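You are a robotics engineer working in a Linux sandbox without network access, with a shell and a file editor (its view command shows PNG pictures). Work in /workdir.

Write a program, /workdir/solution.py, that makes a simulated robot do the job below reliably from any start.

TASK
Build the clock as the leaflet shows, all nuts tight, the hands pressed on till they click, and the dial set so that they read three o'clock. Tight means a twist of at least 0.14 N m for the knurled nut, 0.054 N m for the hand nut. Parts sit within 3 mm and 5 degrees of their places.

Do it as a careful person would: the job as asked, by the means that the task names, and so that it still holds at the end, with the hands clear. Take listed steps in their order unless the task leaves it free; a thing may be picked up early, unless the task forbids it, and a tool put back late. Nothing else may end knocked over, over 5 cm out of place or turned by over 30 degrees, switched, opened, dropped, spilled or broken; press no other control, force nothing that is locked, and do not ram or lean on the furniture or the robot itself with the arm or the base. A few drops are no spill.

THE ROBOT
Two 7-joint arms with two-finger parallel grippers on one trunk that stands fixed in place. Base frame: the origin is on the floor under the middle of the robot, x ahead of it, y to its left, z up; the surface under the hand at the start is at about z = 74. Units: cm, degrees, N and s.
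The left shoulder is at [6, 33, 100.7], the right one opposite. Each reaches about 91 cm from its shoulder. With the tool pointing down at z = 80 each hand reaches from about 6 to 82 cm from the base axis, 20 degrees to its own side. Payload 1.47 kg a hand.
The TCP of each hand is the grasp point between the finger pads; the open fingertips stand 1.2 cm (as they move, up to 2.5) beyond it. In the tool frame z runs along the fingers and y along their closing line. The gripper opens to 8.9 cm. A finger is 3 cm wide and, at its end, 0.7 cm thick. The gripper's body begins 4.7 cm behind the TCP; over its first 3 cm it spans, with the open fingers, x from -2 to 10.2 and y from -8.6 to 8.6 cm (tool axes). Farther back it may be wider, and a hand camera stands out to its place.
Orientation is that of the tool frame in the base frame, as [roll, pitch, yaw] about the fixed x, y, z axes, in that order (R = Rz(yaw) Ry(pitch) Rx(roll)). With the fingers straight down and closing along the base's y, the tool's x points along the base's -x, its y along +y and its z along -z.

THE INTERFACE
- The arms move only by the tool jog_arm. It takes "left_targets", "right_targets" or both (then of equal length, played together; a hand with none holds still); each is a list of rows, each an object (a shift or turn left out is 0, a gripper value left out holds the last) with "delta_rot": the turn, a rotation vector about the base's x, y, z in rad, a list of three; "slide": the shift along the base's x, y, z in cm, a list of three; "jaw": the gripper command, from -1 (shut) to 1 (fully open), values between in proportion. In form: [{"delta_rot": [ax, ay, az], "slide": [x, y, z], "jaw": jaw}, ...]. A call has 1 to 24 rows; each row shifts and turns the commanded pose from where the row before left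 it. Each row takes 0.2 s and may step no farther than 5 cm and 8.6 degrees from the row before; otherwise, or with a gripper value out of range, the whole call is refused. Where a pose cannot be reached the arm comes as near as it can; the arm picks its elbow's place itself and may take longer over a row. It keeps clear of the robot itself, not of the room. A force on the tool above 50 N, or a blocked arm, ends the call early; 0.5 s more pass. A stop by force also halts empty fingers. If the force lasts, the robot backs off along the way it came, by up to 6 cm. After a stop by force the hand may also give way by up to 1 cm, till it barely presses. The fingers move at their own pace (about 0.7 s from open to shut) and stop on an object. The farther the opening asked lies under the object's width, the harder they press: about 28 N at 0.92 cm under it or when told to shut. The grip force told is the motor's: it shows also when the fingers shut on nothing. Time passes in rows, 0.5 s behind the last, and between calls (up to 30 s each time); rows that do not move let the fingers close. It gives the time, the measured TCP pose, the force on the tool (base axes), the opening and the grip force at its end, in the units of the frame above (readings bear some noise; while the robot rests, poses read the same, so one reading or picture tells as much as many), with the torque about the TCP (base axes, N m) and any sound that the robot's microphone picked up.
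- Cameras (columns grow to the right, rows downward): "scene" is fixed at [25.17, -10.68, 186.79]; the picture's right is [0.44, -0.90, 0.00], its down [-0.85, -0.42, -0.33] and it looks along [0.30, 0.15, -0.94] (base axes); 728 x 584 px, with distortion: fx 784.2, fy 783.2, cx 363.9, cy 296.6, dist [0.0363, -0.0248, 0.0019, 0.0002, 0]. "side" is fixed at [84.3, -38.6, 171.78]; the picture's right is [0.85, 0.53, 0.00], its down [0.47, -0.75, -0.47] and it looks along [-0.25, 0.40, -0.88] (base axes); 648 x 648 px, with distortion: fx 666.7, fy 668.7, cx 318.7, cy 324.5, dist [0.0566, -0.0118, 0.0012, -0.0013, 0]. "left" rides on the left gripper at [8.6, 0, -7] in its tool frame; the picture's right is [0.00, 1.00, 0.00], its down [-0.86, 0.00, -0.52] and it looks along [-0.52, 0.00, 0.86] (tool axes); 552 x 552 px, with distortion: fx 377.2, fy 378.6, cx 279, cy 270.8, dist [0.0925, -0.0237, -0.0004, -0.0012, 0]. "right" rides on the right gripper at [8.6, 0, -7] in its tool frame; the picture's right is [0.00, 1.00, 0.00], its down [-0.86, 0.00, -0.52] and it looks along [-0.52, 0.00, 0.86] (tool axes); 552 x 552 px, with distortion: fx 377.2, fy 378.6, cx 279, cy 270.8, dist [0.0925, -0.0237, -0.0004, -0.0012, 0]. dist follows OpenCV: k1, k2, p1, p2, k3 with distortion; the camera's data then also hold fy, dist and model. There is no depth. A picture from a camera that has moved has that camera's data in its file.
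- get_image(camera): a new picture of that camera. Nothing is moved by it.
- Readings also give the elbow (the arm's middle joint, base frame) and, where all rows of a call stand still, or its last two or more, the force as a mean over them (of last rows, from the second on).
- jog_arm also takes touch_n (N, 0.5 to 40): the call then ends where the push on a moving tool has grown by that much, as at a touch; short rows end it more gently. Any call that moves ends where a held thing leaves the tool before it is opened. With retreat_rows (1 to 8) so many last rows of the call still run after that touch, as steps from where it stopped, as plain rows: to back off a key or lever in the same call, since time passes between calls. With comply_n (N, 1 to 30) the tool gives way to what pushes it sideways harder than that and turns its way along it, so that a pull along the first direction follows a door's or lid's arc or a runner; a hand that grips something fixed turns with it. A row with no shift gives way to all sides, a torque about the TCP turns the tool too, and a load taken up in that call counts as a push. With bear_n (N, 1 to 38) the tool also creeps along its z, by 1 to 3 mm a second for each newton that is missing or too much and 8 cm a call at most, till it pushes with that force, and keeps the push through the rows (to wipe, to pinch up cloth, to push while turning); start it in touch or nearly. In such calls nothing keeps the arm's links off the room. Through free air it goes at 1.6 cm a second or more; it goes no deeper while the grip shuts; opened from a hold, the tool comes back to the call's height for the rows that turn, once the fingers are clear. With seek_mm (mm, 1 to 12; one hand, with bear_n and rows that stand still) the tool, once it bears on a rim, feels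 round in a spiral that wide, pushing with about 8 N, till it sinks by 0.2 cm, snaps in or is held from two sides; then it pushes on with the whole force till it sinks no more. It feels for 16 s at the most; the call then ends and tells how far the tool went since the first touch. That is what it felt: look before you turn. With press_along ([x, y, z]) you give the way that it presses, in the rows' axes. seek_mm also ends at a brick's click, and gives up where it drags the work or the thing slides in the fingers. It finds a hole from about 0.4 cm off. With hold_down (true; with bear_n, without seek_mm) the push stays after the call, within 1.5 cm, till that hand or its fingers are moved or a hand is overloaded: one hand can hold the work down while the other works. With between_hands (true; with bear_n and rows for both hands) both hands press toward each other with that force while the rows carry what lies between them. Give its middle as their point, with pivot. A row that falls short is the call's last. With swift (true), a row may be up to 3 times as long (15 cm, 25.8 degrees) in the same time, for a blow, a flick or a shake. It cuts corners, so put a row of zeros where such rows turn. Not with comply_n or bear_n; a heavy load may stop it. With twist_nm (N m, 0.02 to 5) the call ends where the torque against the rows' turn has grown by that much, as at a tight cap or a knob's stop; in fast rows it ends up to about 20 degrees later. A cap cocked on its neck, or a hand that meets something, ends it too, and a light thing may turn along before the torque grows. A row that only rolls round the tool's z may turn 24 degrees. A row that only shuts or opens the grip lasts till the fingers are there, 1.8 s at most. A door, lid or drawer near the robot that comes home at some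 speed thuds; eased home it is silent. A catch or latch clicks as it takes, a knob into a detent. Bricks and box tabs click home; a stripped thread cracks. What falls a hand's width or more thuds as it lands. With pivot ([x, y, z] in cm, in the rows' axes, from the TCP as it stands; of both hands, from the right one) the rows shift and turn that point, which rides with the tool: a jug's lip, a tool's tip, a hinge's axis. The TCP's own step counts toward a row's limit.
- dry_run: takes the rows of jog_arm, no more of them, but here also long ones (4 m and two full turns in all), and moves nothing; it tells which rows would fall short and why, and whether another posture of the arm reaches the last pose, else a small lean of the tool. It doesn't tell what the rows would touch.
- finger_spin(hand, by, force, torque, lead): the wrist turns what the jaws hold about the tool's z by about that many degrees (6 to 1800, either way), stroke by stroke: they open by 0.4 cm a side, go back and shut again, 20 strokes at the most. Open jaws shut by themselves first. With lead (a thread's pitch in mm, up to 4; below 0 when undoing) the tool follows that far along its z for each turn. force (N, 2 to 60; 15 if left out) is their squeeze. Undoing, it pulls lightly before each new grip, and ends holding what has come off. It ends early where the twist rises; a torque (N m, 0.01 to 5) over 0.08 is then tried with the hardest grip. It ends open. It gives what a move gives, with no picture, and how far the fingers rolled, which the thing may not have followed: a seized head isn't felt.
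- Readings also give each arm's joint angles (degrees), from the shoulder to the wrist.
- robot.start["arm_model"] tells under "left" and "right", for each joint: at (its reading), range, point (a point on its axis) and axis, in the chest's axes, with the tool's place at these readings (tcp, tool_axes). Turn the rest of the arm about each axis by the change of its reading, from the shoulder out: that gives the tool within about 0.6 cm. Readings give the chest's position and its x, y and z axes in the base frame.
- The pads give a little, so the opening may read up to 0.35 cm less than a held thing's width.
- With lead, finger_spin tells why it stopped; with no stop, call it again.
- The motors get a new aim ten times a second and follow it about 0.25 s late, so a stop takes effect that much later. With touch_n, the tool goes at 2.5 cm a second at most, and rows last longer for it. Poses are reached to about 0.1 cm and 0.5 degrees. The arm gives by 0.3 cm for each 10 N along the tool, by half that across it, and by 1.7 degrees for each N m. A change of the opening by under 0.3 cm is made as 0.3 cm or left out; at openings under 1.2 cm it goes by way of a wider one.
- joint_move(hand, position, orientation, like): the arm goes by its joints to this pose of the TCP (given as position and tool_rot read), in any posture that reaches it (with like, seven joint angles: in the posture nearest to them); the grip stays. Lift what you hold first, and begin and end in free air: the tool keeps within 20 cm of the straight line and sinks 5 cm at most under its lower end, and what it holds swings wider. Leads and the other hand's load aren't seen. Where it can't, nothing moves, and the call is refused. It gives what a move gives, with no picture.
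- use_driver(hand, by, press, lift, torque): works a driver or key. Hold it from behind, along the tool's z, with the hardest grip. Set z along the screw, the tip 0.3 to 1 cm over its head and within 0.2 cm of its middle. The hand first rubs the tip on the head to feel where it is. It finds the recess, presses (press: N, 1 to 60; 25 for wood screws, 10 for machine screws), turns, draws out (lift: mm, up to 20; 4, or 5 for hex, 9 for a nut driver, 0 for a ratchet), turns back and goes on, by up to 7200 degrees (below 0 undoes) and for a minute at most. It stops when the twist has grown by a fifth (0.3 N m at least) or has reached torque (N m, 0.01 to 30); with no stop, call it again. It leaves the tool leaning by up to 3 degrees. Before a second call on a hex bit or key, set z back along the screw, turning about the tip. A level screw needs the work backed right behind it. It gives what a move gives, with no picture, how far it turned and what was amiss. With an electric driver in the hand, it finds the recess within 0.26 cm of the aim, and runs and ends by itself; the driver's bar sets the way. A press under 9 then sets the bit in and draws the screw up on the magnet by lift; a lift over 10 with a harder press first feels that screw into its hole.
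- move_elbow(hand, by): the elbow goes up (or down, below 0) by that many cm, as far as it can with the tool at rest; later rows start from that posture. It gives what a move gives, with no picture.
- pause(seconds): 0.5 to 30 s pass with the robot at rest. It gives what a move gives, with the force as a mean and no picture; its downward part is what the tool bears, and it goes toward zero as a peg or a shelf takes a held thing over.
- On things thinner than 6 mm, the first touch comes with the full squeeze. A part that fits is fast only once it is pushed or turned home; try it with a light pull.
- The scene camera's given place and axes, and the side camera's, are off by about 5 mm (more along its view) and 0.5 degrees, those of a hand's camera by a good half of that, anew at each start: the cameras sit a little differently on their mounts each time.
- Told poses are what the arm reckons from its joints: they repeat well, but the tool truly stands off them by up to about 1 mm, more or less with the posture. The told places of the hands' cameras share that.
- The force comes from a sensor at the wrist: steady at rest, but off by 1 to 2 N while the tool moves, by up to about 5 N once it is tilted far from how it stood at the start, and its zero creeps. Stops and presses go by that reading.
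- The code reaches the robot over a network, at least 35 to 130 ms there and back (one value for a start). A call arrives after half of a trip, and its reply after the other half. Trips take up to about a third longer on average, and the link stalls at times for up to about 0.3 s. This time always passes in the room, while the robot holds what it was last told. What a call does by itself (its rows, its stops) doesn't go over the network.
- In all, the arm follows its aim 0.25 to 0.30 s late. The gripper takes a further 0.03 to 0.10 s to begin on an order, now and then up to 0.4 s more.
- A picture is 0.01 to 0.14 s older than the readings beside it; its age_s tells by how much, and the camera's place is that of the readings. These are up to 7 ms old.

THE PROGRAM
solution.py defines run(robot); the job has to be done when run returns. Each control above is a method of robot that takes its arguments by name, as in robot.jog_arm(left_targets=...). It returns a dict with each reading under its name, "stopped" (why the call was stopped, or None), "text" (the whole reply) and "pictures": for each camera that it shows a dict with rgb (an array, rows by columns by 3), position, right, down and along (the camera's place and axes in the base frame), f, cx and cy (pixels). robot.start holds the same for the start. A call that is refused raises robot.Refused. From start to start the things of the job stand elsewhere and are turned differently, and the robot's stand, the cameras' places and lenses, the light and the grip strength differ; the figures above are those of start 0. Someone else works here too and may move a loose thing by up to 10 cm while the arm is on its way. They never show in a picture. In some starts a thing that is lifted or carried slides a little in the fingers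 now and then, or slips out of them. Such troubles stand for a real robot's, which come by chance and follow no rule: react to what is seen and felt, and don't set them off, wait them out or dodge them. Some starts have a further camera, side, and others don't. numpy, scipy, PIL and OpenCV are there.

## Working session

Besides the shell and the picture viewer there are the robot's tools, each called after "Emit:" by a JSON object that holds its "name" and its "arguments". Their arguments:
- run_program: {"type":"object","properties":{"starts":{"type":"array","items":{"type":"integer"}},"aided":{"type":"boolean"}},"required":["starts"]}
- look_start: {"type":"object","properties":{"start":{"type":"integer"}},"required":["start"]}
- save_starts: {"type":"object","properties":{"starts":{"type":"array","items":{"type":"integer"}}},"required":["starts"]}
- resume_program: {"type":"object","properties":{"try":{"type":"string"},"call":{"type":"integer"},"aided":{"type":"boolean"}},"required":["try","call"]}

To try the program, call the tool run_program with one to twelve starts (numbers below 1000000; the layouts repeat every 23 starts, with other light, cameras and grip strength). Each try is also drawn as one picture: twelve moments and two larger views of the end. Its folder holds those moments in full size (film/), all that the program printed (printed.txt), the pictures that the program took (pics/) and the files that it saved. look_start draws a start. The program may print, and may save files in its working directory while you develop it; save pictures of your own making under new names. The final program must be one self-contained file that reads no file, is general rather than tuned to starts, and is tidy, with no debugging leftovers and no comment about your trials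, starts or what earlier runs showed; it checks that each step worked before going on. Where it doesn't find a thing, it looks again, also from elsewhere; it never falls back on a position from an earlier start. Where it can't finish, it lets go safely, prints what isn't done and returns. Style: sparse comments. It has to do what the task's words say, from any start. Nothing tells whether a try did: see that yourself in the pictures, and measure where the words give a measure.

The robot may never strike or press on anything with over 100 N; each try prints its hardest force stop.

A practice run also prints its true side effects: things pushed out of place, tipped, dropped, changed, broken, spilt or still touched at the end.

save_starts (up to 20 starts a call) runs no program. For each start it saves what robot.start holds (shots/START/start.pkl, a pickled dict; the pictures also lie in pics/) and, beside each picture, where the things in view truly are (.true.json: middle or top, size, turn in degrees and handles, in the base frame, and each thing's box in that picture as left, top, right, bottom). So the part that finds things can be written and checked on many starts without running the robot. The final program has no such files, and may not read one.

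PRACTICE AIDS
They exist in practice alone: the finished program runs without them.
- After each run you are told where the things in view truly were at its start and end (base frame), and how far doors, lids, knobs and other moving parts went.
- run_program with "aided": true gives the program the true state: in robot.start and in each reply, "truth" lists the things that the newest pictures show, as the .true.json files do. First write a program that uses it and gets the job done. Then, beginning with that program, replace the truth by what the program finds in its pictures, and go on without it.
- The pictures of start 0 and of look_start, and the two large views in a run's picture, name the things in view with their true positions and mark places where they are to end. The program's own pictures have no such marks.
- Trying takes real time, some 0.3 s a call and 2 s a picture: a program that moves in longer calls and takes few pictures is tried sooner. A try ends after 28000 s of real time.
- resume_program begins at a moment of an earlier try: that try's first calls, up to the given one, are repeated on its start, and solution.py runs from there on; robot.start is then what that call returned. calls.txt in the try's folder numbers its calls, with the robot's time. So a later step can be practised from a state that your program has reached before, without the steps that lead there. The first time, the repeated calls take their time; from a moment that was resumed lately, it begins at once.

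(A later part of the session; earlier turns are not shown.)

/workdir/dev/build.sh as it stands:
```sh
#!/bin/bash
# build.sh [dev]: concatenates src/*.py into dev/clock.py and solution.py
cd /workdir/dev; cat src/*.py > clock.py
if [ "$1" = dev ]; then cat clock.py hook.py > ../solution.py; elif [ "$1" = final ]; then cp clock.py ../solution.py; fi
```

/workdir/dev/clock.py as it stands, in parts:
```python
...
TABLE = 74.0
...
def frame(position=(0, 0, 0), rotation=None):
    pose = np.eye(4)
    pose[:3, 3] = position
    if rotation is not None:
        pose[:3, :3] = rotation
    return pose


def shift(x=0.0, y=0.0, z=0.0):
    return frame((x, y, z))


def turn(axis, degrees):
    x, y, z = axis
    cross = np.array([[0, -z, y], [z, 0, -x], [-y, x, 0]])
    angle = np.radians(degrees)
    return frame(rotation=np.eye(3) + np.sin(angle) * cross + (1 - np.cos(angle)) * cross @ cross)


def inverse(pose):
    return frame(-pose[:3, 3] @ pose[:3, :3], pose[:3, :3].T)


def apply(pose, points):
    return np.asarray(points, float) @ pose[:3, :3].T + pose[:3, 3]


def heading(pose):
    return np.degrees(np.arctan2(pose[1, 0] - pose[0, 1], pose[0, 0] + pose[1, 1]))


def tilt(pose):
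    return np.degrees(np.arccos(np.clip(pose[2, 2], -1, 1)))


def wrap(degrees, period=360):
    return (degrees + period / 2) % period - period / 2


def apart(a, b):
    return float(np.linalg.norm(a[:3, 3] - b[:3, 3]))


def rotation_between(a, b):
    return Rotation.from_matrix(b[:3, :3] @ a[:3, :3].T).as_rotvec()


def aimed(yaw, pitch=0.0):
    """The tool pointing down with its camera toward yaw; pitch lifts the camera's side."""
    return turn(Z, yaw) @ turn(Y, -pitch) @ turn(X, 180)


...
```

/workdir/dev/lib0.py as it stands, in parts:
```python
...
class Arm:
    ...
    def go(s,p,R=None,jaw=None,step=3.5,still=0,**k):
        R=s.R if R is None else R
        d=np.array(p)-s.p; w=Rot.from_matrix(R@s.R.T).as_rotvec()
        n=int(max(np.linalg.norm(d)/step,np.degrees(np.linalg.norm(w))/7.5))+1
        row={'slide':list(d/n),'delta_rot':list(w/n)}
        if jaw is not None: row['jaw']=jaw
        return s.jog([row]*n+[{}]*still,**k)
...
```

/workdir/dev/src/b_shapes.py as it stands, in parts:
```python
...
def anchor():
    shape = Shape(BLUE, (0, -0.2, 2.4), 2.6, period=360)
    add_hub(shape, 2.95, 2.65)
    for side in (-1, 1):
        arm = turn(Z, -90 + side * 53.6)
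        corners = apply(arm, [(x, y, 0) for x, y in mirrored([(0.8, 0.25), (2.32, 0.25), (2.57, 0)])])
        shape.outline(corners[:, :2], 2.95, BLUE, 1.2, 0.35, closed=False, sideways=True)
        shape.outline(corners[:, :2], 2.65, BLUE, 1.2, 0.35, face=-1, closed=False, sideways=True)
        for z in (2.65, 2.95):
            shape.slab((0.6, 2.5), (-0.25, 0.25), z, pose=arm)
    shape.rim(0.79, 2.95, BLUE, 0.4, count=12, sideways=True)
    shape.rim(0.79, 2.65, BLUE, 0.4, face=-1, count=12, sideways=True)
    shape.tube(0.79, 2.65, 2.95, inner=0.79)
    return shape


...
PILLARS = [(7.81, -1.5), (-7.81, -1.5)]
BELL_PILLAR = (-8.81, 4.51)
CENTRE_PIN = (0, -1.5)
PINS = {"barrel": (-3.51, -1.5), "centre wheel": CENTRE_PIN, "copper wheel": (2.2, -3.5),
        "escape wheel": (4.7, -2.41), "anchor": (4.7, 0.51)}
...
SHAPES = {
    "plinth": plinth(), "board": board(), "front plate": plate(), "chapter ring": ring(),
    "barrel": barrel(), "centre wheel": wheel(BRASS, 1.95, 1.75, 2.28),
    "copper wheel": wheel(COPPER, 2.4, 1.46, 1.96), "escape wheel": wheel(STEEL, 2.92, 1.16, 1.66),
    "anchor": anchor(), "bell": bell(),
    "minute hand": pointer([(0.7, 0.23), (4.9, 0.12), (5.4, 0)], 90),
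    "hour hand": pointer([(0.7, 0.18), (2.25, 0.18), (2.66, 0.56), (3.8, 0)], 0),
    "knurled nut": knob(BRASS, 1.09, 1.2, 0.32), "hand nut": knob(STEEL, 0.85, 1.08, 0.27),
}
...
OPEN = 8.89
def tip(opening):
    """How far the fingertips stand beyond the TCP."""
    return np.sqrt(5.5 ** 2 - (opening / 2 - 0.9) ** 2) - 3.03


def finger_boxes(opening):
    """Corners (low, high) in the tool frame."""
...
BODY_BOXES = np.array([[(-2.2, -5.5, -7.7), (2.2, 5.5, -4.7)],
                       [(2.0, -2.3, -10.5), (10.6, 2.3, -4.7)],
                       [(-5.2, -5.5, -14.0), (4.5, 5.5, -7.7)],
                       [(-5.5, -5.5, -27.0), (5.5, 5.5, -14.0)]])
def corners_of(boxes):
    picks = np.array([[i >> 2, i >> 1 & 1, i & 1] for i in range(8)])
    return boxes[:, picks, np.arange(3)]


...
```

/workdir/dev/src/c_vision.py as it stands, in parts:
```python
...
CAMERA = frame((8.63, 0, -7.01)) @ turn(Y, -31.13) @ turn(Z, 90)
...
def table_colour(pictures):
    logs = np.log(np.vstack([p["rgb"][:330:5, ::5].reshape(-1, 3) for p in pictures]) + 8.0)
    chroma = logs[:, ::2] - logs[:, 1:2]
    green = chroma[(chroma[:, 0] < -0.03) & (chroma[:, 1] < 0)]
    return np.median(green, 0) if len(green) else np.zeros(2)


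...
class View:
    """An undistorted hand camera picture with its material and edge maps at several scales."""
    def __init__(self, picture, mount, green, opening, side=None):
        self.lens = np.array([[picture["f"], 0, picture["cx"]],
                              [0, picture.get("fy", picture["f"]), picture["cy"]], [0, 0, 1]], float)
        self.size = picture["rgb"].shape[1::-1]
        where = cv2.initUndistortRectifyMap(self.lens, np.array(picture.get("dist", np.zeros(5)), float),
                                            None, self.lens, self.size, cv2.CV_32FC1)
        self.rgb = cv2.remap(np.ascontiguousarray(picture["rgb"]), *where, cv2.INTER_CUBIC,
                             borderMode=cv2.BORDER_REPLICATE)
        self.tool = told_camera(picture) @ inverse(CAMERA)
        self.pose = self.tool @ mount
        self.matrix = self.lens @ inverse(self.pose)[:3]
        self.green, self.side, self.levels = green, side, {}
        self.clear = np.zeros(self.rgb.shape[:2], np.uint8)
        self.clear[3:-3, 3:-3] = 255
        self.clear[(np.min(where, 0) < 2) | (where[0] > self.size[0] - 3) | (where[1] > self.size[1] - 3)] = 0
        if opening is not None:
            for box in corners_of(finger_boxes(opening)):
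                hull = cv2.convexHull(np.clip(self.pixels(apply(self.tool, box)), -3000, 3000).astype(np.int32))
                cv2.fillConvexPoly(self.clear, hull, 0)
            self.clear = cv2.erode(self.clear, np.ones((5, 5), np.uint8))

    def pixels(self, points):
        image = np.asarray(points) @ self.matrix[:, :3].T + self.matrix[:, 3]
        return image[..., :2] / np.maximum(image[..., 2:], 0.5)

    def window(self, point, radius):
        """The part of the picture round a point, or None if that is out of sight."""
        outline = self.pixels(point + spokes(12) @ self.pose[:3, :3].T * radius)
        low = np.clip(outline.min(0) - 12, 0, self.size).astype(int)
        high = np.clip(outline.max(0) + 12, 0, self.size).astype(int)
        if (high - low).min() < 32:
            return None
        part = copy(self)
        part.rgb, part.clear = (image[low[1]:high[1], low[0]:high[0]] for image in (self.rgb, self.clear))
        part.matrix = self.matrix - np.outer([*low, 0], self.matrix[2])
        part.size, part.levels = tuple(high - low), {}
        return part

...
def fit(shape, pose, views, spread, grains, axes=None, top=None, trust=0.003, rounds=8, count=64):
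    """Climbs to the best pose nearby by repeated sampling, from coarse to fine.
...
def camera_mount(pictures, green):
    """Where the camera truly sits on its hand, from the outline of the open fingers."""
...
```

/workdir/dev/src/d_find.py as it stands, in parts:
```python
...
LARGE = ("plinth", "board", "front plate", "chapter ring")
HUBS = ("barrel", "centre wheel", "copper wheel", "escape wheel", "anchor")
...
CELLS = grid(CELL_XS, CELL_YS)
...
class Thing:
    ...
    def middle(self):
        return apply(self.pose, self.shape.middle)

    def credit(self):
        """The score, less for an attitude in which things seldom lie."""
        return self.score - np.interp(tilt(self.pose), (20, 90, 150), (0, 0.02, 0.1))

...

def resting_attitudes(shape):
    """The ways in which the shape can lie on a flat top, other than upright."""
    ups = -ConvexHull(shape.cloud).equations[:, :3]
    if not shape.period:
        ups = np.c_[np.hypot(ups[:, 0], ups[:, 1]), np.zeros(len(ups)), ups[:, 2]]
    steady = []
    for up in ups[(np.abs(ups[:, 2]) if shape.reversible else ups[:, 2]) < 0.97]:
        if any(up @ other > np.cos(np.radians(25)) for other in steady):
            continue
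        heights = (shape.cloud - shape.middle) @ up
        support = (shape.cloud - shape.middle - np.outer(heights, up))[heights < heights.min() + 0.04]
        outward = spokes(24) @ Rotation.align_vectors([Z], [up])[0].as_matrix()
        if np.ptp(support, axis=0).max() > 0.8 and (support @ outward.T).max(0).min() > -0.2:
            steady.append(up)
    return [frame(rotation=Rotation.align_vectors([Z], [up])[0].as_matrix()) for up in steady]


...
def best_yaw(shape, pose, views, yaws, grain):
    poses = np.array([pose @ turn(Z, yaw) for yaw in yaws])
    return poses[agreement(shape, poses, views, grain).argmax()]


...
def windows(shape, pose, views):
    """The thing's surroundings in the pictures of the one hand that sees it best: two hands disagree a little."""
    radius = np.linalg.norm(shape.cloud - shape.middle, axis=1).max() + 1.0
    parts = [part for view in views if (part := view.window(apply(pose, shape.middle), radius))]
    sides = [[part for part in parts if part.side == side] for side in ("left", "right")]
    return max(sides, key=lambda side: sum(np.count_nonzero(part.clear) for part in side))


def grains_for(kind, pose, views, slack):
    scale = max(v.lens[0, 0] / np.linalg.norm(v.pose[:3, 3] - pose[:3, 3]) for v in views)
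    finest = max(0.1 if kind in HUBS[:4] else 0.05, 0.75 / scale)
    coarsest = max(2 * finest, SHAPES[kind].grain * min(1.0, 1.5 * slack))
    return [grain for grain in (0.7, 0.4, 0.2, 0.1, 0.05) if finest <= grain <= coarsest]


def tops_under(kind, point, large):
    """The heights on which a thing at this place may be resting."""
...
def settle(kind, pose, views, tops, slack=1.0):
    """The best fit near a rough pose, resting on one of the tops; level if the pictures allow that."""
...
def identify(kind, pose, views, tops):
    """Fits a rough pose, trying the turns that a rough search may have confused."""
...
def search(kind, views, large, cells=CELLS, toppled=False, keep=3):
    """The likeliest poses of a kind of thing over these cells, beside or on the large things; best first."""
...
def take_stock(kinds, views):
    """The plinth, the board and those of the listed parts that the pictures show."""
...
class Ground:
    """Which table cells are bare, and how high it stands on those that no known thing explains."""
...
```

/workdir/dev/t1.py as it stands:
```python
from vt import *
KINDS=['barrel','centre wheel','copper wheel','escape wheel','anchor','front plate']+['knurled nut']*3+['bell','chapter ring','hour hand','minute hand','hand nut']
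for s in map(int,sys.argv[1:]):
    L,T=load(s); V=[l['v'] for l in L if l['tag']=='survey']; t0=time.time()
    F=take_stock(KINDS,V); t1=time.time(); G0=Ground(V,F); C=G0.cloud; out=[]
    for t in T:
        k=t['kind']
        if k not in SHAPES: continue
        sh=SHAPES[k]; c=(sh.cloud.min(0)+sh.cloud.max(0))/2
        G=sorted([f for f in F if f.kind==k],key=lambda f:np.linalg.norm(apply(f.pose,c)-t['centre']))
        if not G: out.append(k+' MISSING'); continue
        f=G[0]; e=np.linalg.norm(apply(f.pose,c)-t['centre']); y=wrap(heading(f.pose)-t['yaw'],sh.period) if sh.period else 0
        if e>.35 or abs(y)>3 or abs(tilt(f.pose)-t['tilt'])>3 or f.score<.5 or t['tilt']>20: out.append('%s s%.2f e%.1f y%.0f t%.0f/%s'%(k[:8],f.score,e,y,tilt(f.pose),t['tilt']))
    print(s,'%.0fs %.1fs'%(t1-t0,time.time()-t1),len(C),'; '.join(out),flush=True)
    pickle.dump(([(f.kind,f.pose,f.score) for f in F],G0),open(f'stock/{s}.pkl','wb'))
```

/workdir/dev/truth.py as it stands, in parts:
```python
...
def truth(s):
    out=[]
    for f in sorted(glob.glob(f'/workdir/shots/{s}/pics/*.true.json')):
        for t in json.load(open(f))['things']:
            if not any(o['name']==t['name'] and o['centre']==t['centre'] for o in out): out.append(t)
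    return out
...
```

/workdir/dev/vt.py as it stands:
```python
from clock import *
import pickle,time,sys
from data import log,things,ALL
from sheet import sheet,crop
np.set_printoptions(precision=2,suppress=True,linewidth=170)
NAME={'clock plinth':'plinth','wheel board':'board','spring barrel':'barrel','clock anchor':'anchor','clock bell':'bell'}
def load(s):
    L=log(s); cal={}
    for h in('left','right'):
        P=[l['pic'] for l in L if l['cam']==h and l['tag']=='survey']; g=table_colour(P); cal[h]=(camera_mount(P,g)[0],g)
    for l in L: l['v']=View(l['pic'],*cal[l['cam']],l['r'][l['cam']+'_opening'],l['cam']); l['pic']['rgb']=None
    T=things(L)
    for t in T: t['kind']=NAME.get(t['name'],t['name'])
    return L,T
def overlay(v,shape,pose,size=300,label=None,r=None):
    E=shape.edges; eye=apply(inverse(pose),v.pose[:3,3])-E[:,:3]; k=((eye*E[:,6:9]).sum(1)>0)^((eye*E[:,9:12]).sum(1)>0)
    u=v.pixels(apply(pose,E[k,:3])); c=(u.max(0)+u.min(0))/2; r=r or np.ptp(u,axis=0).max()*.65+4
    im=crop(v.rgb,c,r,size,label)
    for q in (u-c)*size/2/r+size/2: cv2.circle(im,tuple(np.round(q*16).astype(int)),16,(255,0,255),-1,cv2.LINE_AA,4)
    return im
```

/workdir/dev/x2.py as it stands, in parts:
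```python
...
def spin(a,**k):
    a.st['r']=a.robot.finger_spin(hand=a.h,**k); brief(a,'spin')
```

```bash
cd /workdir/dev && export OMP_NUM_THREADS=1
sed -i 's/2.95, BLUE, 1.2, 0.35/2.95, BLUE, 0.9, 0.35/; s/2.65, BLUE, 1.2, 0.35/2.65, BLUE, 0.9, 0.35/' src/b_shapes.py
cat > src/e_arm.py <<'E'
# ---------------------------------------------------------------- the arms

CRUISE = 97.0


class Setback(Exception):
    """A step went wrong in a way that a new look and a new try may mend."""


class Arm:
    """One arm: its reach, its moves, its gripper and its camera."""

    def __init__(self, robot, side):
        self.robot, self.side, self.reply = robot, side, robot.start
        model = robot.start["arm_model"][side]
        chest = frame(robot.start["chest position"], np.array(robot.start["chest axes"]).T)
        self.zero, self.limits = np.radians(model["at"]), np.radians(model["range"])
        self.points, axes = apply(chest, model["point"]), np.array(model["axis"]) @ chest[:3, :3].T
        self.axes = axes / np.linalg.norm(axes, axis=1, keepdims=True)
        self.tool = chest @ frame(model["tcp"], np.array(model["tool_axes"]).T)
        self.shoulder = self.points[1, :2]
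        self.home = self.lookout(42, 43 if side == "left" else -47)
        self.pose = self.measured()
        self.mount, self.green, self.held = None, None, None

    @staticmethod
    def lookout(x, y, z=110):
        """The pose that has the camera at this place, looking straight down."""
        pose = aimed(0, 31)
        return frame(np.array([x, y, z]) - apply(pose, CAMERA[:3, 3])) @ pose

    def chain(self, angles):
        """For rows of joint angles: the tool's poses, and each joint's point and axis."""
        links, points, axes = np.tile(np.eye(4), (len(angles), 1, 1)), [], []
        for point, axis, change in zip(self.points, self.axes, (angles - self.zero).T):
            points.append(links[:, :3, :3] @ point + links[:, :3, 3])
            axes.append(links[:, :3, :3] @ axis)
            joint = np.tile(np.eye(4), (len(angles), 1, 1))
            joint[:, :3, :3] = Rotation.from_rotvec(np.outer(change, axis)).as_matrix()
            joint[:, :3, 3] = point - joint[:, :3, :3] @ point
            links = links @ joint
        return links @ self.tool, np.stack(points, 1), np.stack(axes, 1)

    def reach(self, poses):
        """For each pose: whether it is reached with the elbow straight up, the joint angles, and the wrist."""
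        poses, moving = np.array(poses), [0, 1, 3, 4, 5]
        angles = np.tile([0, 0.2, 0, 1.7, 0, 1.2, 0], (len(poses), 1))
        x, y = (poses[:, :2, 3] - self.shoulder).T
        angles[:, 0] = np.arctan2(y, x) * np.sign(self.axes[0, 2])
        for _ in range(30):
            tools, points, axes = self.chain(angles)
            along, axes, levers = tools[:, None, :3, 2], axes[:, moving], tools[:, None, :3, 3] - points[:, moving]
            error = np.c_[(poses - tools)[:, :3, 3] / 30, (poses - tools)[:, :3, 2]]
            if np.abs(error).max() < 1e-4:
                break
            slope = np.concatenate([np.cross(axes, levers) / 30, np.cross(axes, along)], 2)
            step = np.linalg.solve(slope @ slope.transpose(0, 2, 1) + 3e-4 * np.eye(5), slope @ error[..., None])[..., 0]
            angles[:, moving] += step / np.maximum(1, np.abs(step).max(1, keepdims=True) / 0.4)
        roll = tools[:, :3, :3].transpose(0, 2, 1) @ poses[:, :3, :3]
        angles[:, 6] = np.arctan2(roll[:, 1, 0], roll[:, 0, 0]) * np.sign(self.axes[6] @ self.tool[:3, 2])
        within = ((angles > self.limits[:, 0] + 0.1) & (angles < self.limits[:, 1] - 0.1)).all(1)
        return within & (np.abs(error).max(1) < 1e-3) & (angles[:, 3] > 0.5), np.degrees(angles), points[:, 4]

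    def first_reached(self, poses):
        return next((pose for pose, reached in zip(poses, self.reach(poses)[0]) if reached), None)

    def read(self, name):
        return self.reply[f"{self.side}_{name}"]

    def measured(self):
        return frame(self.read("position"), Rotation.from_euler("xyz", self.read("tool_rot"), degrees=True).as_matrix())

    def command(self, control, aim=None, **arguments):
        """Makes a call and tells why it stopped, if it did. A pose that was reached is known better than it reads."""
        try:
            self.reply = getattr(self.robot, control)(**arguments)
        except self.robot.Refused as refusal:
            raise Setback(f"the {self.side} arm refused a move: {refusal}") from None
        self.pose = self.measured()
        if aim is not None and apart(aim, self.pose) < 0.2 and np.linalg.norm(rotation_between(aim, self.pose)) < 0.012:
            self.pose = aim
        return self.reply["stopped"]

    def jog(self, rows, aim=None, **options):
        return self.command("jog_arm", aim, **{f"{self.side}_targets": rows}, **options)

    def glide(self, *poses, step=3.0, opening=None, **options):
        """Goes straight through the poses, easing in and out, and tells why it stopped, if it did."""
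        rows, last = [], self.pose
        for pose in poses:
            slide, spin = pose[:3, 3] - last[:3, 3], rotation_between(last, pose)
            count = int(1.4 * max(np.linalg.norm(slide) / step, np.degrees(np.linalg.norm(spin)) / 8)) + 1
            shares = np.sin(np.pi * (np.arange(count) + 1) / (count + 1)) ** 0.5
            rows += [{"slide": (slide * s).tolist(), "delta_rot": (spin * s).tolist()} for s in shares / shares.sum()]
            last = pose
        if opening is not None:
            rows[0]["jaw"] = jaw(opening)
        rows.append({})
        for first in range(0, len(rows), 24):
            if stopped := self.jog(rows[first:first + 24], last, **options):
                return stopped
        return None

    def go(self, *poses, **options):
        if stopped := self.glide(*poses, **options):
            raise Setback(f"the {self.side} arm did not get through: {stopped}")

    def way_up(self, pose):
        """Two poses: straight up from this one as far as the arm goes, then at cruising height."""
        rises = np.arange(CRUISE - pose[2, 3], 0, -1.5)
        high = self.first_reached([shift(z=rise) @ pose for rise in (*rises, 0)])
        inward = self.shoulder - pose[:2, 3]
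        distance = np.linalg.norm(inward)
        over = self.first_reached([shift(*inward * max(0, 1 - limit / distance), max(0, CRUISE - pose[2, 3])) @ pose
                                   for limit in range(64, 30, -4)])
        return [pose if high is None else high] + ([] if over is None else [over])

    def rise(self):
        way = self.way_up(self.pose)
        if apart(way[-1], self.pose) > 1.5:
            self.go(*way)

    def swing(self, pose):
        reached, angles, _ = self.reach([pose])
        if not reached[0]:
            raise Setback(f"the {self.side} arm cannot reach a pose")
        orientation = Rotation.from_matrix(pose[:3, :3]).as_euler("xyz", degrees=True)
        if stopped := self.command("joint_move", pose, hand=self.side, position=pose[:3, 3].tolist(),
                                   orientation=orientation.tolist(), like=angles[0].tolist()):
            raise Setback(f"the {self.side} arm did not get through: {stopped}")

    def travel(self, pose, **options):
        """Goes to a pose by way of the cruising height."""
        self.rise()
        way = self.way_up(pose)
        self.swing(way[-1])
        self.go(*way[-2::-1], pose, **options)

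    def park(self):
        if apart(self.pose, self.home) > 1:
            self.rise()
            self.swing(self.home)

    def grip(self, opening):
        self.jog([{"jaw": jaw(opening)}], self.pose)
        return self.read("opening")

    def picture(self):
        return self.robot.get_image(camera=self.side)["pictures"][self.side]

    def view(self, picture):
        return View(picture, self.mount, self.green, self.read("opening"), self.side)

    def look(self):
        view = self.view(self.picture())
        self.pose = view.tool
        return view


def jaw(opening):
    return float(np.clip(2 * opening / OPEN - 1, -1, 1))


E
cat > src/f_plan.py <<'E'
# ---------------------------------------------------------------- grasps

@dataclass
class Grip:
    """Where the fingers take a part: on a band of its round wall, from low to high above its foot."""
    width: float
    low: float
    high: float
    steepest: float = 0     # the lean of the tool with which the part may still be fitted
    facing: float = None    # the side of the part that should be turned to the camera
    offset: float = 0       # from the part's axis, along the closing line

    @property
    def opening(self):
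        return self.width + 1.5


GRIPS = {
    "barrel": Grip(1.2, 2.7, 4.2, 10), "centre wheel": Grip(1.2, 2.7, 4.2, 10),
    "copper wheel": Grip(1.2, 2.8, 4.2, 10), "escape wheel": Grip(1.2, 3.15, 4.2, 10),
    "anchor": Grip(1.2, 3.15, 4.2, 10, facing=-90), "front plate": Grip(1.4, 0.6, 1.7, 10, facing=90),
    "knurled nut": Grip(2.17, 0.25, 1.2), "hand nut": Grip(1.65, 0.25, 1.05), "bell": Grip(4.74, 0.1, 0.5, 10),
    "chapter ring": Grip(2.59, -0.4, 0.3, 30, offset=4.52),
    "hour hand": Grip(1.42, 0.35, 1.0, facing=0), "minute hand": Grip(1.42, 0.35, 1.0, facing=90),
}
PITCHES = (0, 10, -10, 20, -20, 30, -30, 40, -40, 50, -50, 60, 70, 78)
LOOK_BACK, LIFT = 11.0, 4.0


def grasps(thing):
    """The tool's poses in the part's frame, with their pitch against its axis and a small cost for each."""
    grip, shape = GRIPS[thing.kind], thing.shape
    low = max(grip.low, TABLE + 0.06 - thing.pose[2, 3]) if tilt(thing.pose) < 5 else grip.low
    uphill = np.degrees(np.arctan2(thing.pose[2, 1], thing.pose[2, 0])) if tilt(thing.pose) > 25 else 0
    poses, pitches, costs = [], [], []
    for pitch in PITCHES:
        # The finger's lowest corner stays at the band's foot, and the pad still covers the band's upper half.
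        angle, band = np.radians(abs(pitch)), 0.65 * (grip.high - low)
        behind = min(1.58, band * (np.cos(angle) - 0.55) / np.sin(angle)) if pitch else 0
        side = np.sign(pitch)
        finger = shift(-side * behind, 0, low) @ aimed(0, pitch) @ shift(side * 1.58, 0, -tip(grip.width))
        for azimuth in uphill + np.arange(0, 360, 15):
            away = 0 if grip.facing is None else abs(wrap(azimuth - grip.facing, shape.period)) / shape.period
            for offset in {grip.offset, -grip.offset}:
                poses.append(turn(Z, azimuth) @ shift(y=offset) @ finger)
                pitches.append(pitch)
                costs.append(1.5 * away)
    return np.array(poses), np.array(pitches), np.array(costs)


def clearance(tool, wrist, closed, opened, cloud):
    """How near the gripper comes to the cloud or the table while it goes in and shuts; below 0.1 is too near."""
    fingers = np.stack([finger_boxes(closed)[:4, 0], finger_boxes(opened)[:4, 1]], 1)
    fingers[0, 1, 2] = tip(closed)
    boxes = np.vstack([fingers, BODY_BOXES + [[-0.6], [0.6]]])
    lowest = apply(tool, corners_of(np.vstack([boxes, boxes * [1, -1, 1]])))[..., 2].min()
    if lowest < TABLE + 0.03 or wrist[2] < TABLE + 7.5:
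        return 0.0
    cloud = cloud[cloud[:, 2] > lowest - 0.07]
    if (np.sum((cloud - wrist) ** 2, 1) < 7 ** 2).any():
        return 0.0
    points = apply(inverse(tool), cloud)
    points[:, 1] = np.abs(points[:, 1])
    points = points[(points < (13, 8.5, 4)).all(1) & (points[:, 0] > -8)]
    outside = np.maximum(np.maximum(boxes[:, :1] - points, points - boxes[:, 1:]), 0)
    return float(np.sqrt(np.min(np.sum(outside ** 2, 2), initial=2.25)))


def tool_costs(arm, other, tools, beside, closed, opened, cloud):
    """How awkward each tool pose is; infinite unless it and the poses beside it are reached and free."""
    reached, angles, wrists = arm.reach(np.vstack([tools, *beside]))
    reached = reached.reshape(-1, len(tools)).all(0)
    reached &= np.linalg.norm(tools[:, :2, 3] - other.home[:2, 3], axis=1) > 23
    elbows = angles[:, 3].reshape(-1, len(tools)).min(0)
    costs = np.full(len(tools), np.inf)
    for i in np.flatnonzero(reached):
        gap = clearance(tools[i], wrists[i], closed, opened, cloud)
        if gap > 0.1:
            costs[i] = 4 * (1 - gap / 1.5) ** 3 + (angles[i, 6] / 160) ** 4 + max(0, 50 - elbows[i]) / 20
    return costs


E
cat > src/g_job.py <<'E'
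# ---------------------------------------------------------------- the job

@dataclass
class Step:
    """A part's place on the plinth. Heights are those of its foot."""
    kind: str
    at: tuple
    entry: float        # just over its pin
    rest: float         # where it stops when it is put on
    seat: float = None  # where it ends after screwing or pressing
    lead: float = 0
    torque: float = 0
    turns: float = 0

    def __post_init__(self):
        self.seat = self.seat or self.rest


def nut_step(at, stud_top):
    return Step("knurled nut", at, stud_top, stud_top - 0.63, stud_top - 1.22, 1.0, 0.22, 5.8)


STEPS = [Step(kind, at, 11.5 if at == CENTRE_PIN else 6.6, 2.5) for kind, at in PINS.items()] + [
    Step("front plate", CENTRE_PIN, 11.5, 6.8),
    nut_step(PILLARS[0], 8.4), nut_step(PILLARS[1], 8.4),
    Step("bell", BELL_PILLAR, 6.3, 4.6), nut_step(BELL_PILLAR, 7.65),
    Step("chapter ring", CENTRE_PIN, 8.5, 8.0),
    Step("hour hand", CENTRE_PIN, 11.5, 8.7, 8.5), Step("minute hand", CENTRE_PIN, 11.5, 9.7, 9.5),
    Step("hand nut", CENTRE_PIN, 11.5, 11.05, 10.55, 0.8, 0.11, 6.0),
]
OVER_PINS = 12.7
SEEN = 0.25


class Job:
    def __init__(self, robot):
        self.arms = [Arm(robot, side) for side in ("left", "right")]
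        self.todo = list(STEPS)
        self.plinth = self.ground = None
        self.loose, self.fitted = [], []

    def other(self, arm):
        return self.arms[arm is self.arms[0]]

    # -------- what is where

    def survey(self):
        """Looks at the whole table from above with both hands."""
        for arm in sorted(self.arms, key=lambda arm: -abs(arm.pose[1, 3])):
            arm.park()
        views = []
        for arm in self.arms:
            arm.grip(OPEN)
            outer = arm.home[1, 3]
            ys = np.linspace(outer, np.sign(outer) * 9, 3)
            pictures = [arm.picture()]
            for x, y in [(42, y) for y in ys[1:]] + [(70, y) for y in ys[::-1]]:
                arm.swing(arm.lookout(x, y))
                pictures.append(arm.picture())
            arm.swing(arm.home)
            if arm.mount is None:
                arm.green = table_colour(pictures)
                mount, score = camera_mount(pictures, arm.green)
                arm.mount = mount if score > 0.5 else CAMERA
            views += [arm.view(picture) for picture in pictures]
        things = take_stock([step.kind for step in self.todo], views)
        plinth = next((thing for thing in things if thing.kind == "plinth"), None)
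        if plinth is None:
            raise Setback("the plinth is not to be seen")
        self.plinth, self.loose = plinth, [thing for thing in things if thing is not plinth]
        self.ground = Ground(views, things + self.built())

    def built(self):
        return [Thing(thing.kind, self.plinth.pose @ thing.pose) for thing in self.fitted]

    def large(self):
        return [self.plinth] + [thing for thing in self.loose if thing.kind in LARGE]

    def obstacles(self, near, but=None):
        things = [self.plinth, *self.built(), *(thing for thing in self.loose if thing is not but)]
        cloud = np.vstack([self.ground.cloud] + [thing.cloud() for thing in things])
        return cloud if near is None else cloud[np.linalg.norm(cloud[:, :2] - near[:2], axis=1) < 34]

    def goal(self, step, height, yaw=0):
        return self.plinth.pose @ shift(*step.at, height) @ turn(Z, yaw)

    def track_plinth(self, arm, views):
        """Measures the plinth anew and tells how far it has moved."""
        shape, before = self.plinth.shape, self.plinth.pose
        hidden = [thing.cloud() for thing in self.built()]
        views = [view.without(hidden + ([apply(view.tool, arm.held.cloud())] if arm.held else [])) for view in views]
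        start = shift(z=TABLE - before[2, 3]) @ before
        pose, score = fit(shape, start, views, (0.3, 0.3, 0.15, 0, 0, 1.5), (0.2, 0.1, 0.05), trust=0.001)
        if score < 0.45:
            found = search("plinth", views, [], cells_near(before[:3, 3]), keep=2)
            if found and found[0].score > score + 0.05:
                pose, score = fit(shape, found[0].pose, views, (0.2, 0.2, 0.15, 0, 0, 1), (0.1, 0.05), trust=0.001)
        if score < SEEN:
            raise Setback("the plinth is not where it was")
        self.plinth = Thing("plinth", pose, score)
        return apart(before, pose) + 10 * np.linalg.norm(rotation_between(before, pose))

    def track(self, thing, views):
        """Measures a loose part anew and tells whether it lies as before."""
        kind, large = thing.kind, self.large()
        found = settle(kind, thing.pose, views, tops_under(kind, thing.middle, large), 0.6)
        if kind in HUBS and 30 < tilt(thing.pose) < 150:
            found = identify(kind, found.pose, views, tops_under(kind, thing.middle, large))
        if found.score < max(SEEN, 0.7 * thing.score):
            others = [other for other in self.loose if other is not thing and other.kind not in LARGE]
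            cells = cells_near(thing.middle)
            for toppled in (False, True):
                rivals = [rival for rival in search(kind, views[-1:], large, cells, toppled)
                          if all(np.linalg.norm((rival.middle - other.middle)[:2]) > 1.5 for other in others)]
                found = max([found] + rivals, key=Thing.credit)
                if found.score > 0.45:
                    break
        if found.score < SEEN:
            raise Setback(f"the {kind} is not where it was seen")
        shifted = np.linalg.norm(found.middle - thing.middle)
        turned = np.degrees(np.linalg.norm(rotation_between(thing.pose, found.pose)))
        thing.pose, thing.score = found.pose, found.score
        return shifted < 1.0 and turned < 10

    def gauge(self, arm, view):
        """Measures how the part sits in the fingers."""
        self.check_hold(arm)
        held, grip = arm.held, GRIPS[arm.held.kind]
        pose = view.tool @ held.pose
        across = np.cross(view.tool[:3, 1], pose[:3, 2])
        across /= np.linalg.norm(across)
        axes = frame(apply(view.tool, (0, 0, tip(grip.width) - 0.5)),
                     np.c_[across, np.cross(pose[:3, 2], across), pose[:3, 2]])
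        views = windows(held.shape, pose, [view])
        spin, sway = held.shape.period and 1.0, 4 if grip.high - grip.low < 0.8 else 1
        grains = grains_for(held.kind, pose, views, 1.0)[-3:]
        steady = fit(held.shape, pose, views, (0.12, 0.05, 0.04, 0, 0, 1.5 * spin), grains, axes)
        slipped = fit(held.shape, pose, views, (0.4, 0.05, 0.5, sway, 8, 5 * spin), grains, axes, rounds=12)
        pose, held.score = slipped if slipped[1] > steady[1] + 0.04 else steady
        held.pose = inverse(view.tool) @ pose

    def check_hold(self, arm):
        if abs(arm.read("opening") - GRIPS[arm.held.kind].width) > 0.4:
            kind, arm.held = arm.held.kind, None
            raise Setback(f"the {kind} is not in the fingers")

    # -------- planning

    def fitting_costs(self, arm, step, tools):
        grip, axis = GRIPS[step.kind], self.goal(step, 0)[:3, 3]
        cloud = self.obstacles(axis)
        cloud = cloud[np.linalg.norm(cloud[:, :2] - axis[:2], axis=1) > 0.85]
        beside = [shift(z=OVER_PINS - step.seat) @ tools]
        return tool_costs(arm, self.other(arm), tools, beside, grip.width, grip.width + 0.9, cloud)

    def plan_pick(self, thing, step):
        """The arm and the grasp: one that also fits the part if there is one, else one that stands it up nearer."""
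        grip, shape = GRIPS[thing.kind], thing.shape
        holds, pitches, costs = grasps(thing)
        tools = thing.pose @ holds
        leans = np.degrees(np.arccos(np.clip(-tools[:, 2, 2], -1, 1)))
        cloud, options = self.obstacles(thing.middle, but=thing), []
        for arm in self.arms:
            picking, use = np.full(len(holds), np.inf), leans < 62
            if use.any():
                beside = [tools[use] @ shift(z=-LOOK_BACK), shift(z=LIFT) @ tools[use]]
                picking[use] = tool_costs(arm, self.other(arm), tools[use], beside, grip.width, grip.opening, cloud)
            picking += costs + leans / 30 + 0.2 * (apart(arm.pose, arm.home) < 1)
            fitting, use = np.full(len(holds), np.inf), np.abs(pitches) <= grip.steepest
            for yaw in range(0, 360, shape.period or 360):
                fitting[use] = np.minimum(fitting[use], self.fitting_costs(
                    arm, step, self.goal(step, step.seat, yaw) @ holds[use]))
            if not shape.period:
                fitting = np.array([fitting[pitches == pitch].min() for pitch in pitches])
            direct = picking + fitting + np.abs(pitches) / 8
            options.append((direct.min(), arm, holds[direct.argmin()], True))
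            for pitch in PITCHES:
                staged = np.where(pitches == pitch, picking + abs(pitch) / 30 + (14 if grip.offset else 7), np.inf)
                options.append((staged.min(), arm, holds[staged.argmin()], False))
        for cost, arm, hold, direct in sorted(options, key=lambda option: option[0]):
            if np.isfinite(cost) and (direct or self.free_spot(arm, step, inverse(hold), thing) is not None):
                return cost, arm, hold
        return np.inf, None, None

    def plan_fit(self, arm, step):
        """The yaw on the plinth at which the held part is best put on, or None."""
        period = arm.held.shape.period
        yaws = np.arange(0, 360, period or 10)
        tools = np.array([self.goal(step, step.seat, yaw) for yaw in yaws]) @ inverse(arm.held.pose)
        costs = self.fitting_costs(arm, step, tools)
        lean = 180 - tilt(tools[0])
        return yaws[costs.argmin()] if np.isfinite(costs.min()) and lean < GRIPS[step.kind].steepest + 4 else None

    def free_spot(self, arm, step, in_hand, but=None):
        """An upright pose on the bare table for a part held so, in easy reach of the arm that will fit it."""
        grip, shape, target = GRIPS[step.kind], SHAPES[step.kind], self.goal(step, 0)[:2, 3]
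        cloud = self.obstacles(None, but)
        fitter = min(self.arms, key=lambda arm: np.linalg.norm(arm.shoulder - target))
        cells = CELLS[self.ground.bare & (CELLS % 3 == 0).all(1) & (CELLS[:, 0] > 27 + shape.radius)]
        room = cKDTree(cloud[:, :2]).query(cells)[0] - shape.radius
        distance = np.linalg.norm(cells - fitter.shoulder, axis=1)
        costs = (np.maximum(0, 5 - room) / 2 + np.maximum(0, np.abs(distance - 47) - 10) / 4
                 + np.linalg.norm(cells - target, axis=1) / 40)
        usable = np.flatnonzero((room > 1.5) & (distance < 66) & (np.abs(cells[:, 1]) < 45))
        for batch in np.array_split(usable[np.argsort(costs[usable])][:120], 10):
            if len(batch):
                spots = np.array([shift(*cell, TABLE) @ turn(Z, yaw) for cell in cells[batch] for yaw in range(0, 360, 30)])
                tools = spots @ inverse(in_hand)
                beside = [shift(z=LIFT) @ tools, tools @ shift(z=-LIFT)]
                total = tool_costs(arm, self.other(arm), tools, beside, grip.width, grip.opening, cloud)
                if np.isfinite(total.min()):
                    return spots[(total + np.repeat(costs[batch], 12)).argmin()]
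        return None

    # -------- moving parts

    def pick(self, step):
        """Takes up a loose part for this step and returns the arm that holds it."""
        plans = [(*self.plan_pick(thing, step), thing) for thing in self.loose if thing.kind == step.kind]
        if not plans:
            raise Setback(f"no {step.kind} is to be seen")
        _, arm, hold, thing = min(plans, key=lambda plan: plan[0] - 8 * plan[3].credit())
        grip = GRIPS[step.kind]
        for _ in range(4):
            if arm is None:
                raise Setback(f"the {step.kind} cannot be grasped where it lies")
            self.other(arm).park()
            arm.travel(thing.pose @ hold @ shift(z=-LOOK_BACK), opening=OPEN)
            views = [arm.look()]
            if self.track(thing, views):
                arm.go(thing.pose @ hold @ shift(z=-4.5), opening=grip.opening)
                if self.track(thing, views + [arm.look()]):
                    break
            _, arm, hold = self.plan_pick(thing, step)
        else:
            raise Setback(f"the {step.kind} does not lie still")
        grasp = thing.pose @ hold
        arm.go(grasp @ shift(z=-3.5))
        arm.go(grasp, step=0.7, touch_n=7)
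        arm.grip(0)
        self.loose.remove(thing)
        arm.held = Thing(step.kind, inverse(hold))
        self.check_hold(arm)
        arm.go(shift(z=LIFT) @ grasp, step=1.0)
        self.gauge(arm, arm.look())
        return arm

    def set_down(self, arm, step):
        """Stands the held part upright on a free spot of the table."""
        spot = self.free_spot(arm, step, arm.held.pose)
        if spot is None:
            raise Setback(f"there is no room to put the {step.kind} down")
        arm.travel(shift(z=LIFT) @ spot @ inverse(arm.held.pose))
        self.gauge(arm, arm.look())
        tool = spot @ inverse(arm.held.pose)
        arm.go(shift(z=1.0) @ tool, step=1.5)
        arm.glide(shift(z=0.03) @ tool, step=0.25, touch_n=4)
        self.let_go(arm, GRIPS[step.kind].opening)
        self.loose.append(Thing(step.kind, spot, 0.5))
        arm.go(arm.pose @ shift(z=-LIFT), step=1.2)

    def let_go(self, arm, opening):
        arm.held = None
        arm.grip(opening)

    def fetch(self, step):
        """Brings the part over its pin; returns the arm and the part's yaw on the plinth."""
        for _ in range(4):
            arm = self.pick(step)
            for _ in range(3):
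                if (yaw := self.plan_fit(arm, step)) is None:
                    break
                arm.travel(self.goal(step, OVER_PINS, yaw) @ inverse(arm.held.pose))
                view, before = arm.look(), arm.held.pose
                self.gauge(arm, view)
                moved = self.track_plinth(arm, [view])
                if moved < 1.5 and np.degrees(np.linalg.norm(rotation_between(before, arm.held.pose))) < 4:
                    return arm, yaw, view
            self.set_down(arm, step)
        raise Setback(f"no grasp was found with which the {step.kind} can be fitted")

    def height(self, arm):
        return (inverse(self.plinth.pose) @ arm.pose @ arm.held.pose)[2, 3]

    def aim(self, arm, step, yaw, height):
        return self.goal(step, height, yaw) @ inverse(arm.held.pose)

    def lower(self, arm, step, yaw):
        """Lets the part down its pin under a light push; tells whether it got to its rest."""
        push = {"bear_n": 4, "press_along": [0, 0, -1]}
        remedies = ["seek", "wiggle", "seek", "wiggle"]
        for _ in range(14):
            before = self.height(arm)
            rows = int(np.clip(6 * (before - step.rest) + 2, 4, 24))
            arm.jog([{}] * rows, comply_n=2, **push)
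            self.check_hold(arm)
            height = self.height(arm)
            if height < step.rest + 0.2:
                return True
            if before - height > 0.15:
                continue
            if not remedies:
                break
            if remedies.pop(0) == "seek" and height > step.entry - 0.35:
                arm.jog([{}] * 3, seek_mm=3, **push)
            else:
                swing = np.radians(0.6 if step.kind in LARGE else 2.0)
                pivot = (arm.pose @ arm.held.pose)[:3, 3] - arm.pose[:3, 3]
                rows = [{"delta_rot": [0, 0, way * swing]} for way in [1] * 4 + [-1] * 8 + [1] * 4]
                arm.jog(rows, comply_n=2, pivot=pivot.tolist(), **push)
        return False

    def put_on(self, arm, step, yaw, view):
        """Puts the held part on its pin, and keeps hold of it."""
        views = [view]
        for _ in range(3):
            arm.go(self.aim(arm, step, yaw, OVER_PINS))
            arm.go(self.aim(arm, step, yaw, step.entry + 0.8), step=0.8, touch_n=6)
            views.append(arm.look())
            self.gauge(arm, views[-1])
            if self.track_plinth(arm, views) > 1.0:
                views = []
                continue
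            arm.go(self.aim(arm, step, yaw, step.entry + 0.7), self.aim(arm, step, yaw, step.entry + 0.25), step=0.4)
            if self.lower(arm, step, yaw):
                return
            arm.jog([{"slide": [0, 0, 0.4]}] * int((step.entry + 1.2 - self.height(arm)) / 0.4 + 1), comply_n=2)
            arm.go(shift(z=OVER_PINS - self.height(arm)) @ arm.pose)
            views = [arm.look()]
            self.gauge(arm, views[0])
            self.track_plinth(arm, views)
        raise Setback(f"the {step.kind} does not go onto its pin")

    def withdraw(self, arm, step):
        """Opens the fingers and lifts them over the pins."""
        grip = GRIPS[step.kind]
        self.let_go(arm, grip.width + 0.9)
        arm.go(shift(z=2.0) @ arm.pose, step=0.8)
        arm.go(shift(z=OVER_PINS - step.seat - 2.0) @ arm.pose, opening=max(4.5, grip.width + 0.9))

    def inspect(self, arm, step, yaw, height):
        """How the part sits on the plinth, or None if it is not to be seen there."""
        view = arm.look()
        self.track_plinth(arm, [view])
        shape, goal = SHAPES[step.kind], self.goal(step, height, yaw)
        views = windows(shape, goal, [view])
        grains = grains_for(step.kind, goal, views, 0.6)
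        if shape.period and step.kind not in LARGE:
            goal = best_yaw(shape, goal, views, np.arange(-180, 180, 2), 0.1)
        pose, score = fit(shape, goal, views, (0.05, 0.05, 0.3, 0, 0, shape.period and 2), grains)
        return Thing(step.kind, inverse(self.plinth.pose) @ pose, score) if score > SEEN else None

    def screw(self, arm, step):
        rolled = 0
        while rolled < 360 * (step.turns + 3):
            stopped = arm.command("finger_spin", hand=arm.side, by=1800, lead=step.lead, torque=step.torque)
            rolled += abs(arm.reply["fingers rolled"])
            if stopped:
                break
        return rolled, stopped

    def true_up(self, arm, step, hold, seen):
        """Turns a part on its pin till it points as the leaflet shows."""
        for _ in range(4):
            error = wrap(heading(seen.pose))
            if abs(error) < 1.8:
                return seen
            grip, turned = GRIPS[step.kind], np.clip(error, -40, 40)
            rest = self.goal(step, step.rest + 0.05, turned)
            arm.go(shift(z=3) @ rest @ hold, opening=grip.width + 0.9)
            arm.go(rest @ hold, step=0.7, touch_n=6)
            arm.grip(0)
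            arm.go(*(rest @ turn(Z, -turned * share) @ hold for share in (0.25, 0.5, 0.75, 1)))
            self.withdraw(arm, step)
            if (seen := self.inspect(arm, step, 0, step.rest)) is None:
                break
        raise Setback(f"the {step.kind} does not point the right way")

    def press(self, arm, step):
        """Presses a hand home with the fingertips on its boss; tells whether it clicked."""
        gap = 0.75
        x, y = arm.pose[:2, 0]
        boss = frame(self.goal(step, step.rest + 1.0)[:3, 3]) @ aimed(np.degrees(np.arctan2(y, x))) @ shift(z=-tip(gap))
        arm.go(shift(z=3.2) @ boss, opening=1.5)
        arm.go(shift(z=0.4) @ boss, step=1.0)
        arm.grip(gap)
        for force in (8, 16, 24, 32, 38):
            arm.jog([{}] * 5, bear_n=force)
            if clicked := "snap" in str(arm.reply.get("heard")):
                break
        arm.go(shift(z=0.8) @ arm.pose, step=0.5)
        self.withdraw(arm, step)
        return clicked

    def perform(self, step):
        arm, yaw, view = self.fetch(step)
        self.put_on(arm, step, yaw, view)
        hold = inverse(arm.held.pose)
        if step.lead:
            rolled, stopped = self.screw(arm, step)
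            print("   rolled", rolled, stopped)
        self.withdraw(arm, step)
        seen = self.inspect(arm, step, yaw, step.seat if step.lead else step.rest)
        if seen is None:
            raise Setback(f"the {step.kind} is not on its pin")
        if SHAPES[step.kind].period and step.kind not in LARGE:
            seen = self.true_up(arm, step, hold, seen)
        if step.seat < step.rest and not step.lead:
            print("   clicked", self.press(arm, step))
            seen = self.inspect(arm, step, yaw, step.seat)
        self.fitted.append(Thing(step.kind, shift(*step.at, step.seat) @ turn(Z, yaw)))

    def recover(self, step):
        for arm in self.arms:
            if arm.held:
                self.set_down(arm, step)
            elif apart(arm.pose, arm.home) > 1:
                arm.grip(min(OPEN, arm.read("opening") + 1.0))
                arm.glide(arm.pose @ shift(z=-LIFT), step=1.0)

    def build(self):
        setbacks, stale = 0, True
        while self.todo and setbacks < 5:
            step = self.todo[0]
            try:
                if stale:
                    self.recover(step)
                    self.survey()
                    stale = False
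                self.perform(step)
                self.todo.pop(0)
                setbacks = 0
                print(f"fitted the {step.kind}")
            except Setback as setback:
                print(f"setback: {setback}")
                setbacks, stale = setbacks + 1, True
        for arm in self.arms:
            arm.park()
        print("not done: " + ", ".join(step.kind for step in self.todo) if self.todo else "the clock is built")


def run(robot):
    Job(robot).build()
E
python - <<'E'
p='/workdir/dev/src/c_vision.py'; s=open(p).read()
s=s.replace('''            for box in corners_of(finger_boxes(opening)):
                hull = cv2.convexHull(np.clip(self.pixels(apply(self.tool, box)), -3000, 3000).astype(np.int32))
                cv2.fillConvexPoly(self.clear, hull, 0)
            self.clear = cv2.erode(self.clear, np.ones((5, 5), np.uint8))
''','''            self.clear = self.without(apply(self.tool, corners_of(finger_boxes(opening)))).clear
''')
s=s.replace('''    def window(self''','''    def without(self, clouds):
        """The same picture with the outlines of these clouds left out."""
        hidden = np.zeros_like(self.clear)
        for cloud in clouds:
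            cv2.fillConvexPoly(hidden, cv2.convexHull(np.clip(self.pixels(cloud), -3000, 3000).astype(np.int32)), 255)
        part = copy(self)
        part.clear, part.levels = self.clear & ~cv2.dilate(hidden, np.ones((5, 5), np.uint8)), {}
        return part

    def window(self''')
open(p,'w').write(s)
p='/workdir/dev/src/d_find.py'; s=open(p).read()
s=s.replace('''def resting_attitudes(''','''def cells_near(point):
    return CELLS[np.linalg.norm(CELLS - point[:2], axis=1) < 13]


def resting_attitudes(''')
open(p,'w').write(s)
E
./build.sh; cat > t5.py <<'E'
# planner dry run on all layouts, from truth (tilted parts from stock files where there are some)
from vt import *
import truth as TR,os
class Rob: pass
for lay in map(int,sys.argv[1:]):
    r=Rob(); r.start=TR.start(lay); J=Job(r); f=f'stock/{lay+46}.pkl'
    if os.path.exists(f):
        F,J.ground=pickle.load(open(f,'rb')); F=[Thing(*x) for x in F]
    else:
        F=[]; J.ground=pickle.load(open('stock/46.pkl','rb'))[1]; J.ground.cloud=J.ground.cloud[J.ground.cloud[:,0]>88]; J.ground.bare[:]=True
        for t in TR.truth(lay):
            k=NAME.get(t['name'],t['name'])
            if k in SHAPES:
                sh=SHAPES[k]; c=(sh.cloud.min(0)+sh.cloud.max(0))/2
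                F.append(Thing(k,frame([*t['centre'][:2],max(74,t['foot_top_z'][0])])@turn(Z,t['yaw'])@shift(-c[0],-c[1],0),.6))
    J.plinth=[f for f in F if f.kind=='plinth'][0]; J.loose=[f for f in F if f is not J.plinth]; out=[]; t0=time.time()
    for a in J.arms: a.pose=a.home
    for st in STEPS:
        o=st.kind[:4]+st.kind[-2:]
        for it in range(3):
            P=[(*J.plan_pick(t,st),t) for t in J.loose if t.kind==st.kind]
            if not P: o+=' none'; break
            c,a,h,t=min(P,key=lambda p:p[0])
            if a is None: o+=' NOPLAN(%s)'%t.middle.round(); J.loose.remove(t); break
            J.loose.remove(t); a.held=Thing(st.kind,inverse(h)); y=J.plan_fit(a,st); p=180-tilt(h)
            o+=' %s%.0f/%.1f'%(a.side[0].upper(),p,c)
            if y is not None: break
            sp=J.free_spot(a,st,a.held.pose); J.loose.append(Thing(st.kind,sp)); o+='>'
        else: o+=' STUCK'
        J.fitted.append(Thing(st.kind,shift(*st.at,st.seat))); 
        if '>' in o or 'NO' in o or 'no' in o or p>1 or c>3.5: out.append(o)
    print(lay,J.plinth.pose[:2,3].round(),'%.0fs'%(time.time()-t0),'; '.join(out),flush=True)
E
(python t5.py 0 1 2 3 4 5 6 7 8 9 10 11 > o1.txt 2>&1 & python t5.py 12 13 14 15 16 17 18 19 20 21 22 > o2.txt 2>&1; wait); cat o1.txt o2.txt
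```

```text
0 [58.  6.] 5s fronte L10/1.8
1 [63.  3.] 7s coppel L10/4.5; escael L10/3.3; knurut R10/7.9> L0/0.2; hournd L10/8.3> L0/0.4; minund NOPLAN([94. 56. 75.]); handut L20/8.5> R0/0.2
2 [58.  4.] 6s knurut R0/7.3> L0/0.2
3 [62. -3.] 5s centel L10/2.1; escael L10/3.3; knurut NOPLAN([ 85. -20.  75.]); minund L10/8.8> R0/0.4
4 [64. -3.] 6s barrel L10/1.7; anchor R10/5.1; hournd L10/8.7> L0/0.4; handut R10/7.9> L0/0.2
5 [63.  9.] 7s centel L50/10.6> L0/0.6; hournd L10/8.3> L0/0.3; minund L10/7.9> L0/0.2
6 [46.  7.] 6s hournd L10/8.8> L0/0.4; minund L10/8.5> L0/0.5
7 [ 65. -11.] 7s barrel L10/1.8; centel L10/2.3; coppel L0/7.2> R0/2.2; escael L0/7.2> R0/1.9; anchor L0/7.6> R0/2.3; knurut R20/8.6> L0/0.2; knurut NOPLAN([90. 18. 75.]); hournd L10/8.2> R0/0.3
8 [38. -5.] 6s escael L30/9.8> L0/1.9; knurut L10/7.9> R0/0.2
9 [ 58. -12.] 6s anchor L10/5.2; knurut R10/7.9> R0/0.2
10 [57. -6.] 6s centel L10/2.1; bellll L20/8.9> R0/0.3; knurut L0/7.9> R0/0.3
11 [64. -4.] 11s centel L10/2.1; coppel R40/9.6> L0/2.1; anchor L10/5.9; knurut R0/7.2> L0/7.2> L0/7.2> STUCK; bellll L30/9.8> R0/1.1; hournd L10/8.4> L0/0.6
12 [56.  1.] 6s barrel L10/1.8; minund L10/8.3> L0/0.2
13 [62. -9.] 6s barrel L10/2.3; centel L10/2.0; coppel L10/7.5; anchor R10/6.2; hournd L0/7.3> R0/0.4; minund L0/7.4> R0/0.2
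14 [56. -1.] 6s barrel L20/8.5> R0/1.1; anchor NOPLAN([77. 31. 75.]); minund L10/8.3> L0/0.3
Traceback (most recent call last):
  File "/workdir/dev/t5.py", line 21, in <module>
    P=[(*J.plan_pick(t,st),t) for t in J.loose if t.kind==st.kind]
         ~~~~~~~~~~~^^^^^^
  File "/workdir/dev/clock.py", line 1275, in plan_pick
    cloud, options = self.obstacles(thing.middle, but=thing), []
                     ~~~~~~~~~~~~~~^^^^^^^^^^^^^^^^^^^^^^^^^
  File "/workdir/dev/clock.py", line 1194, in obstacles
    cloud = np.vstack([self.ground.cloud] + [thing.cloud() for thing in things])
                       ^^^^^^^^^^^^^^^^^
AttributeError: 'numpy.ndarray' object has no attribute 'cloud'
```

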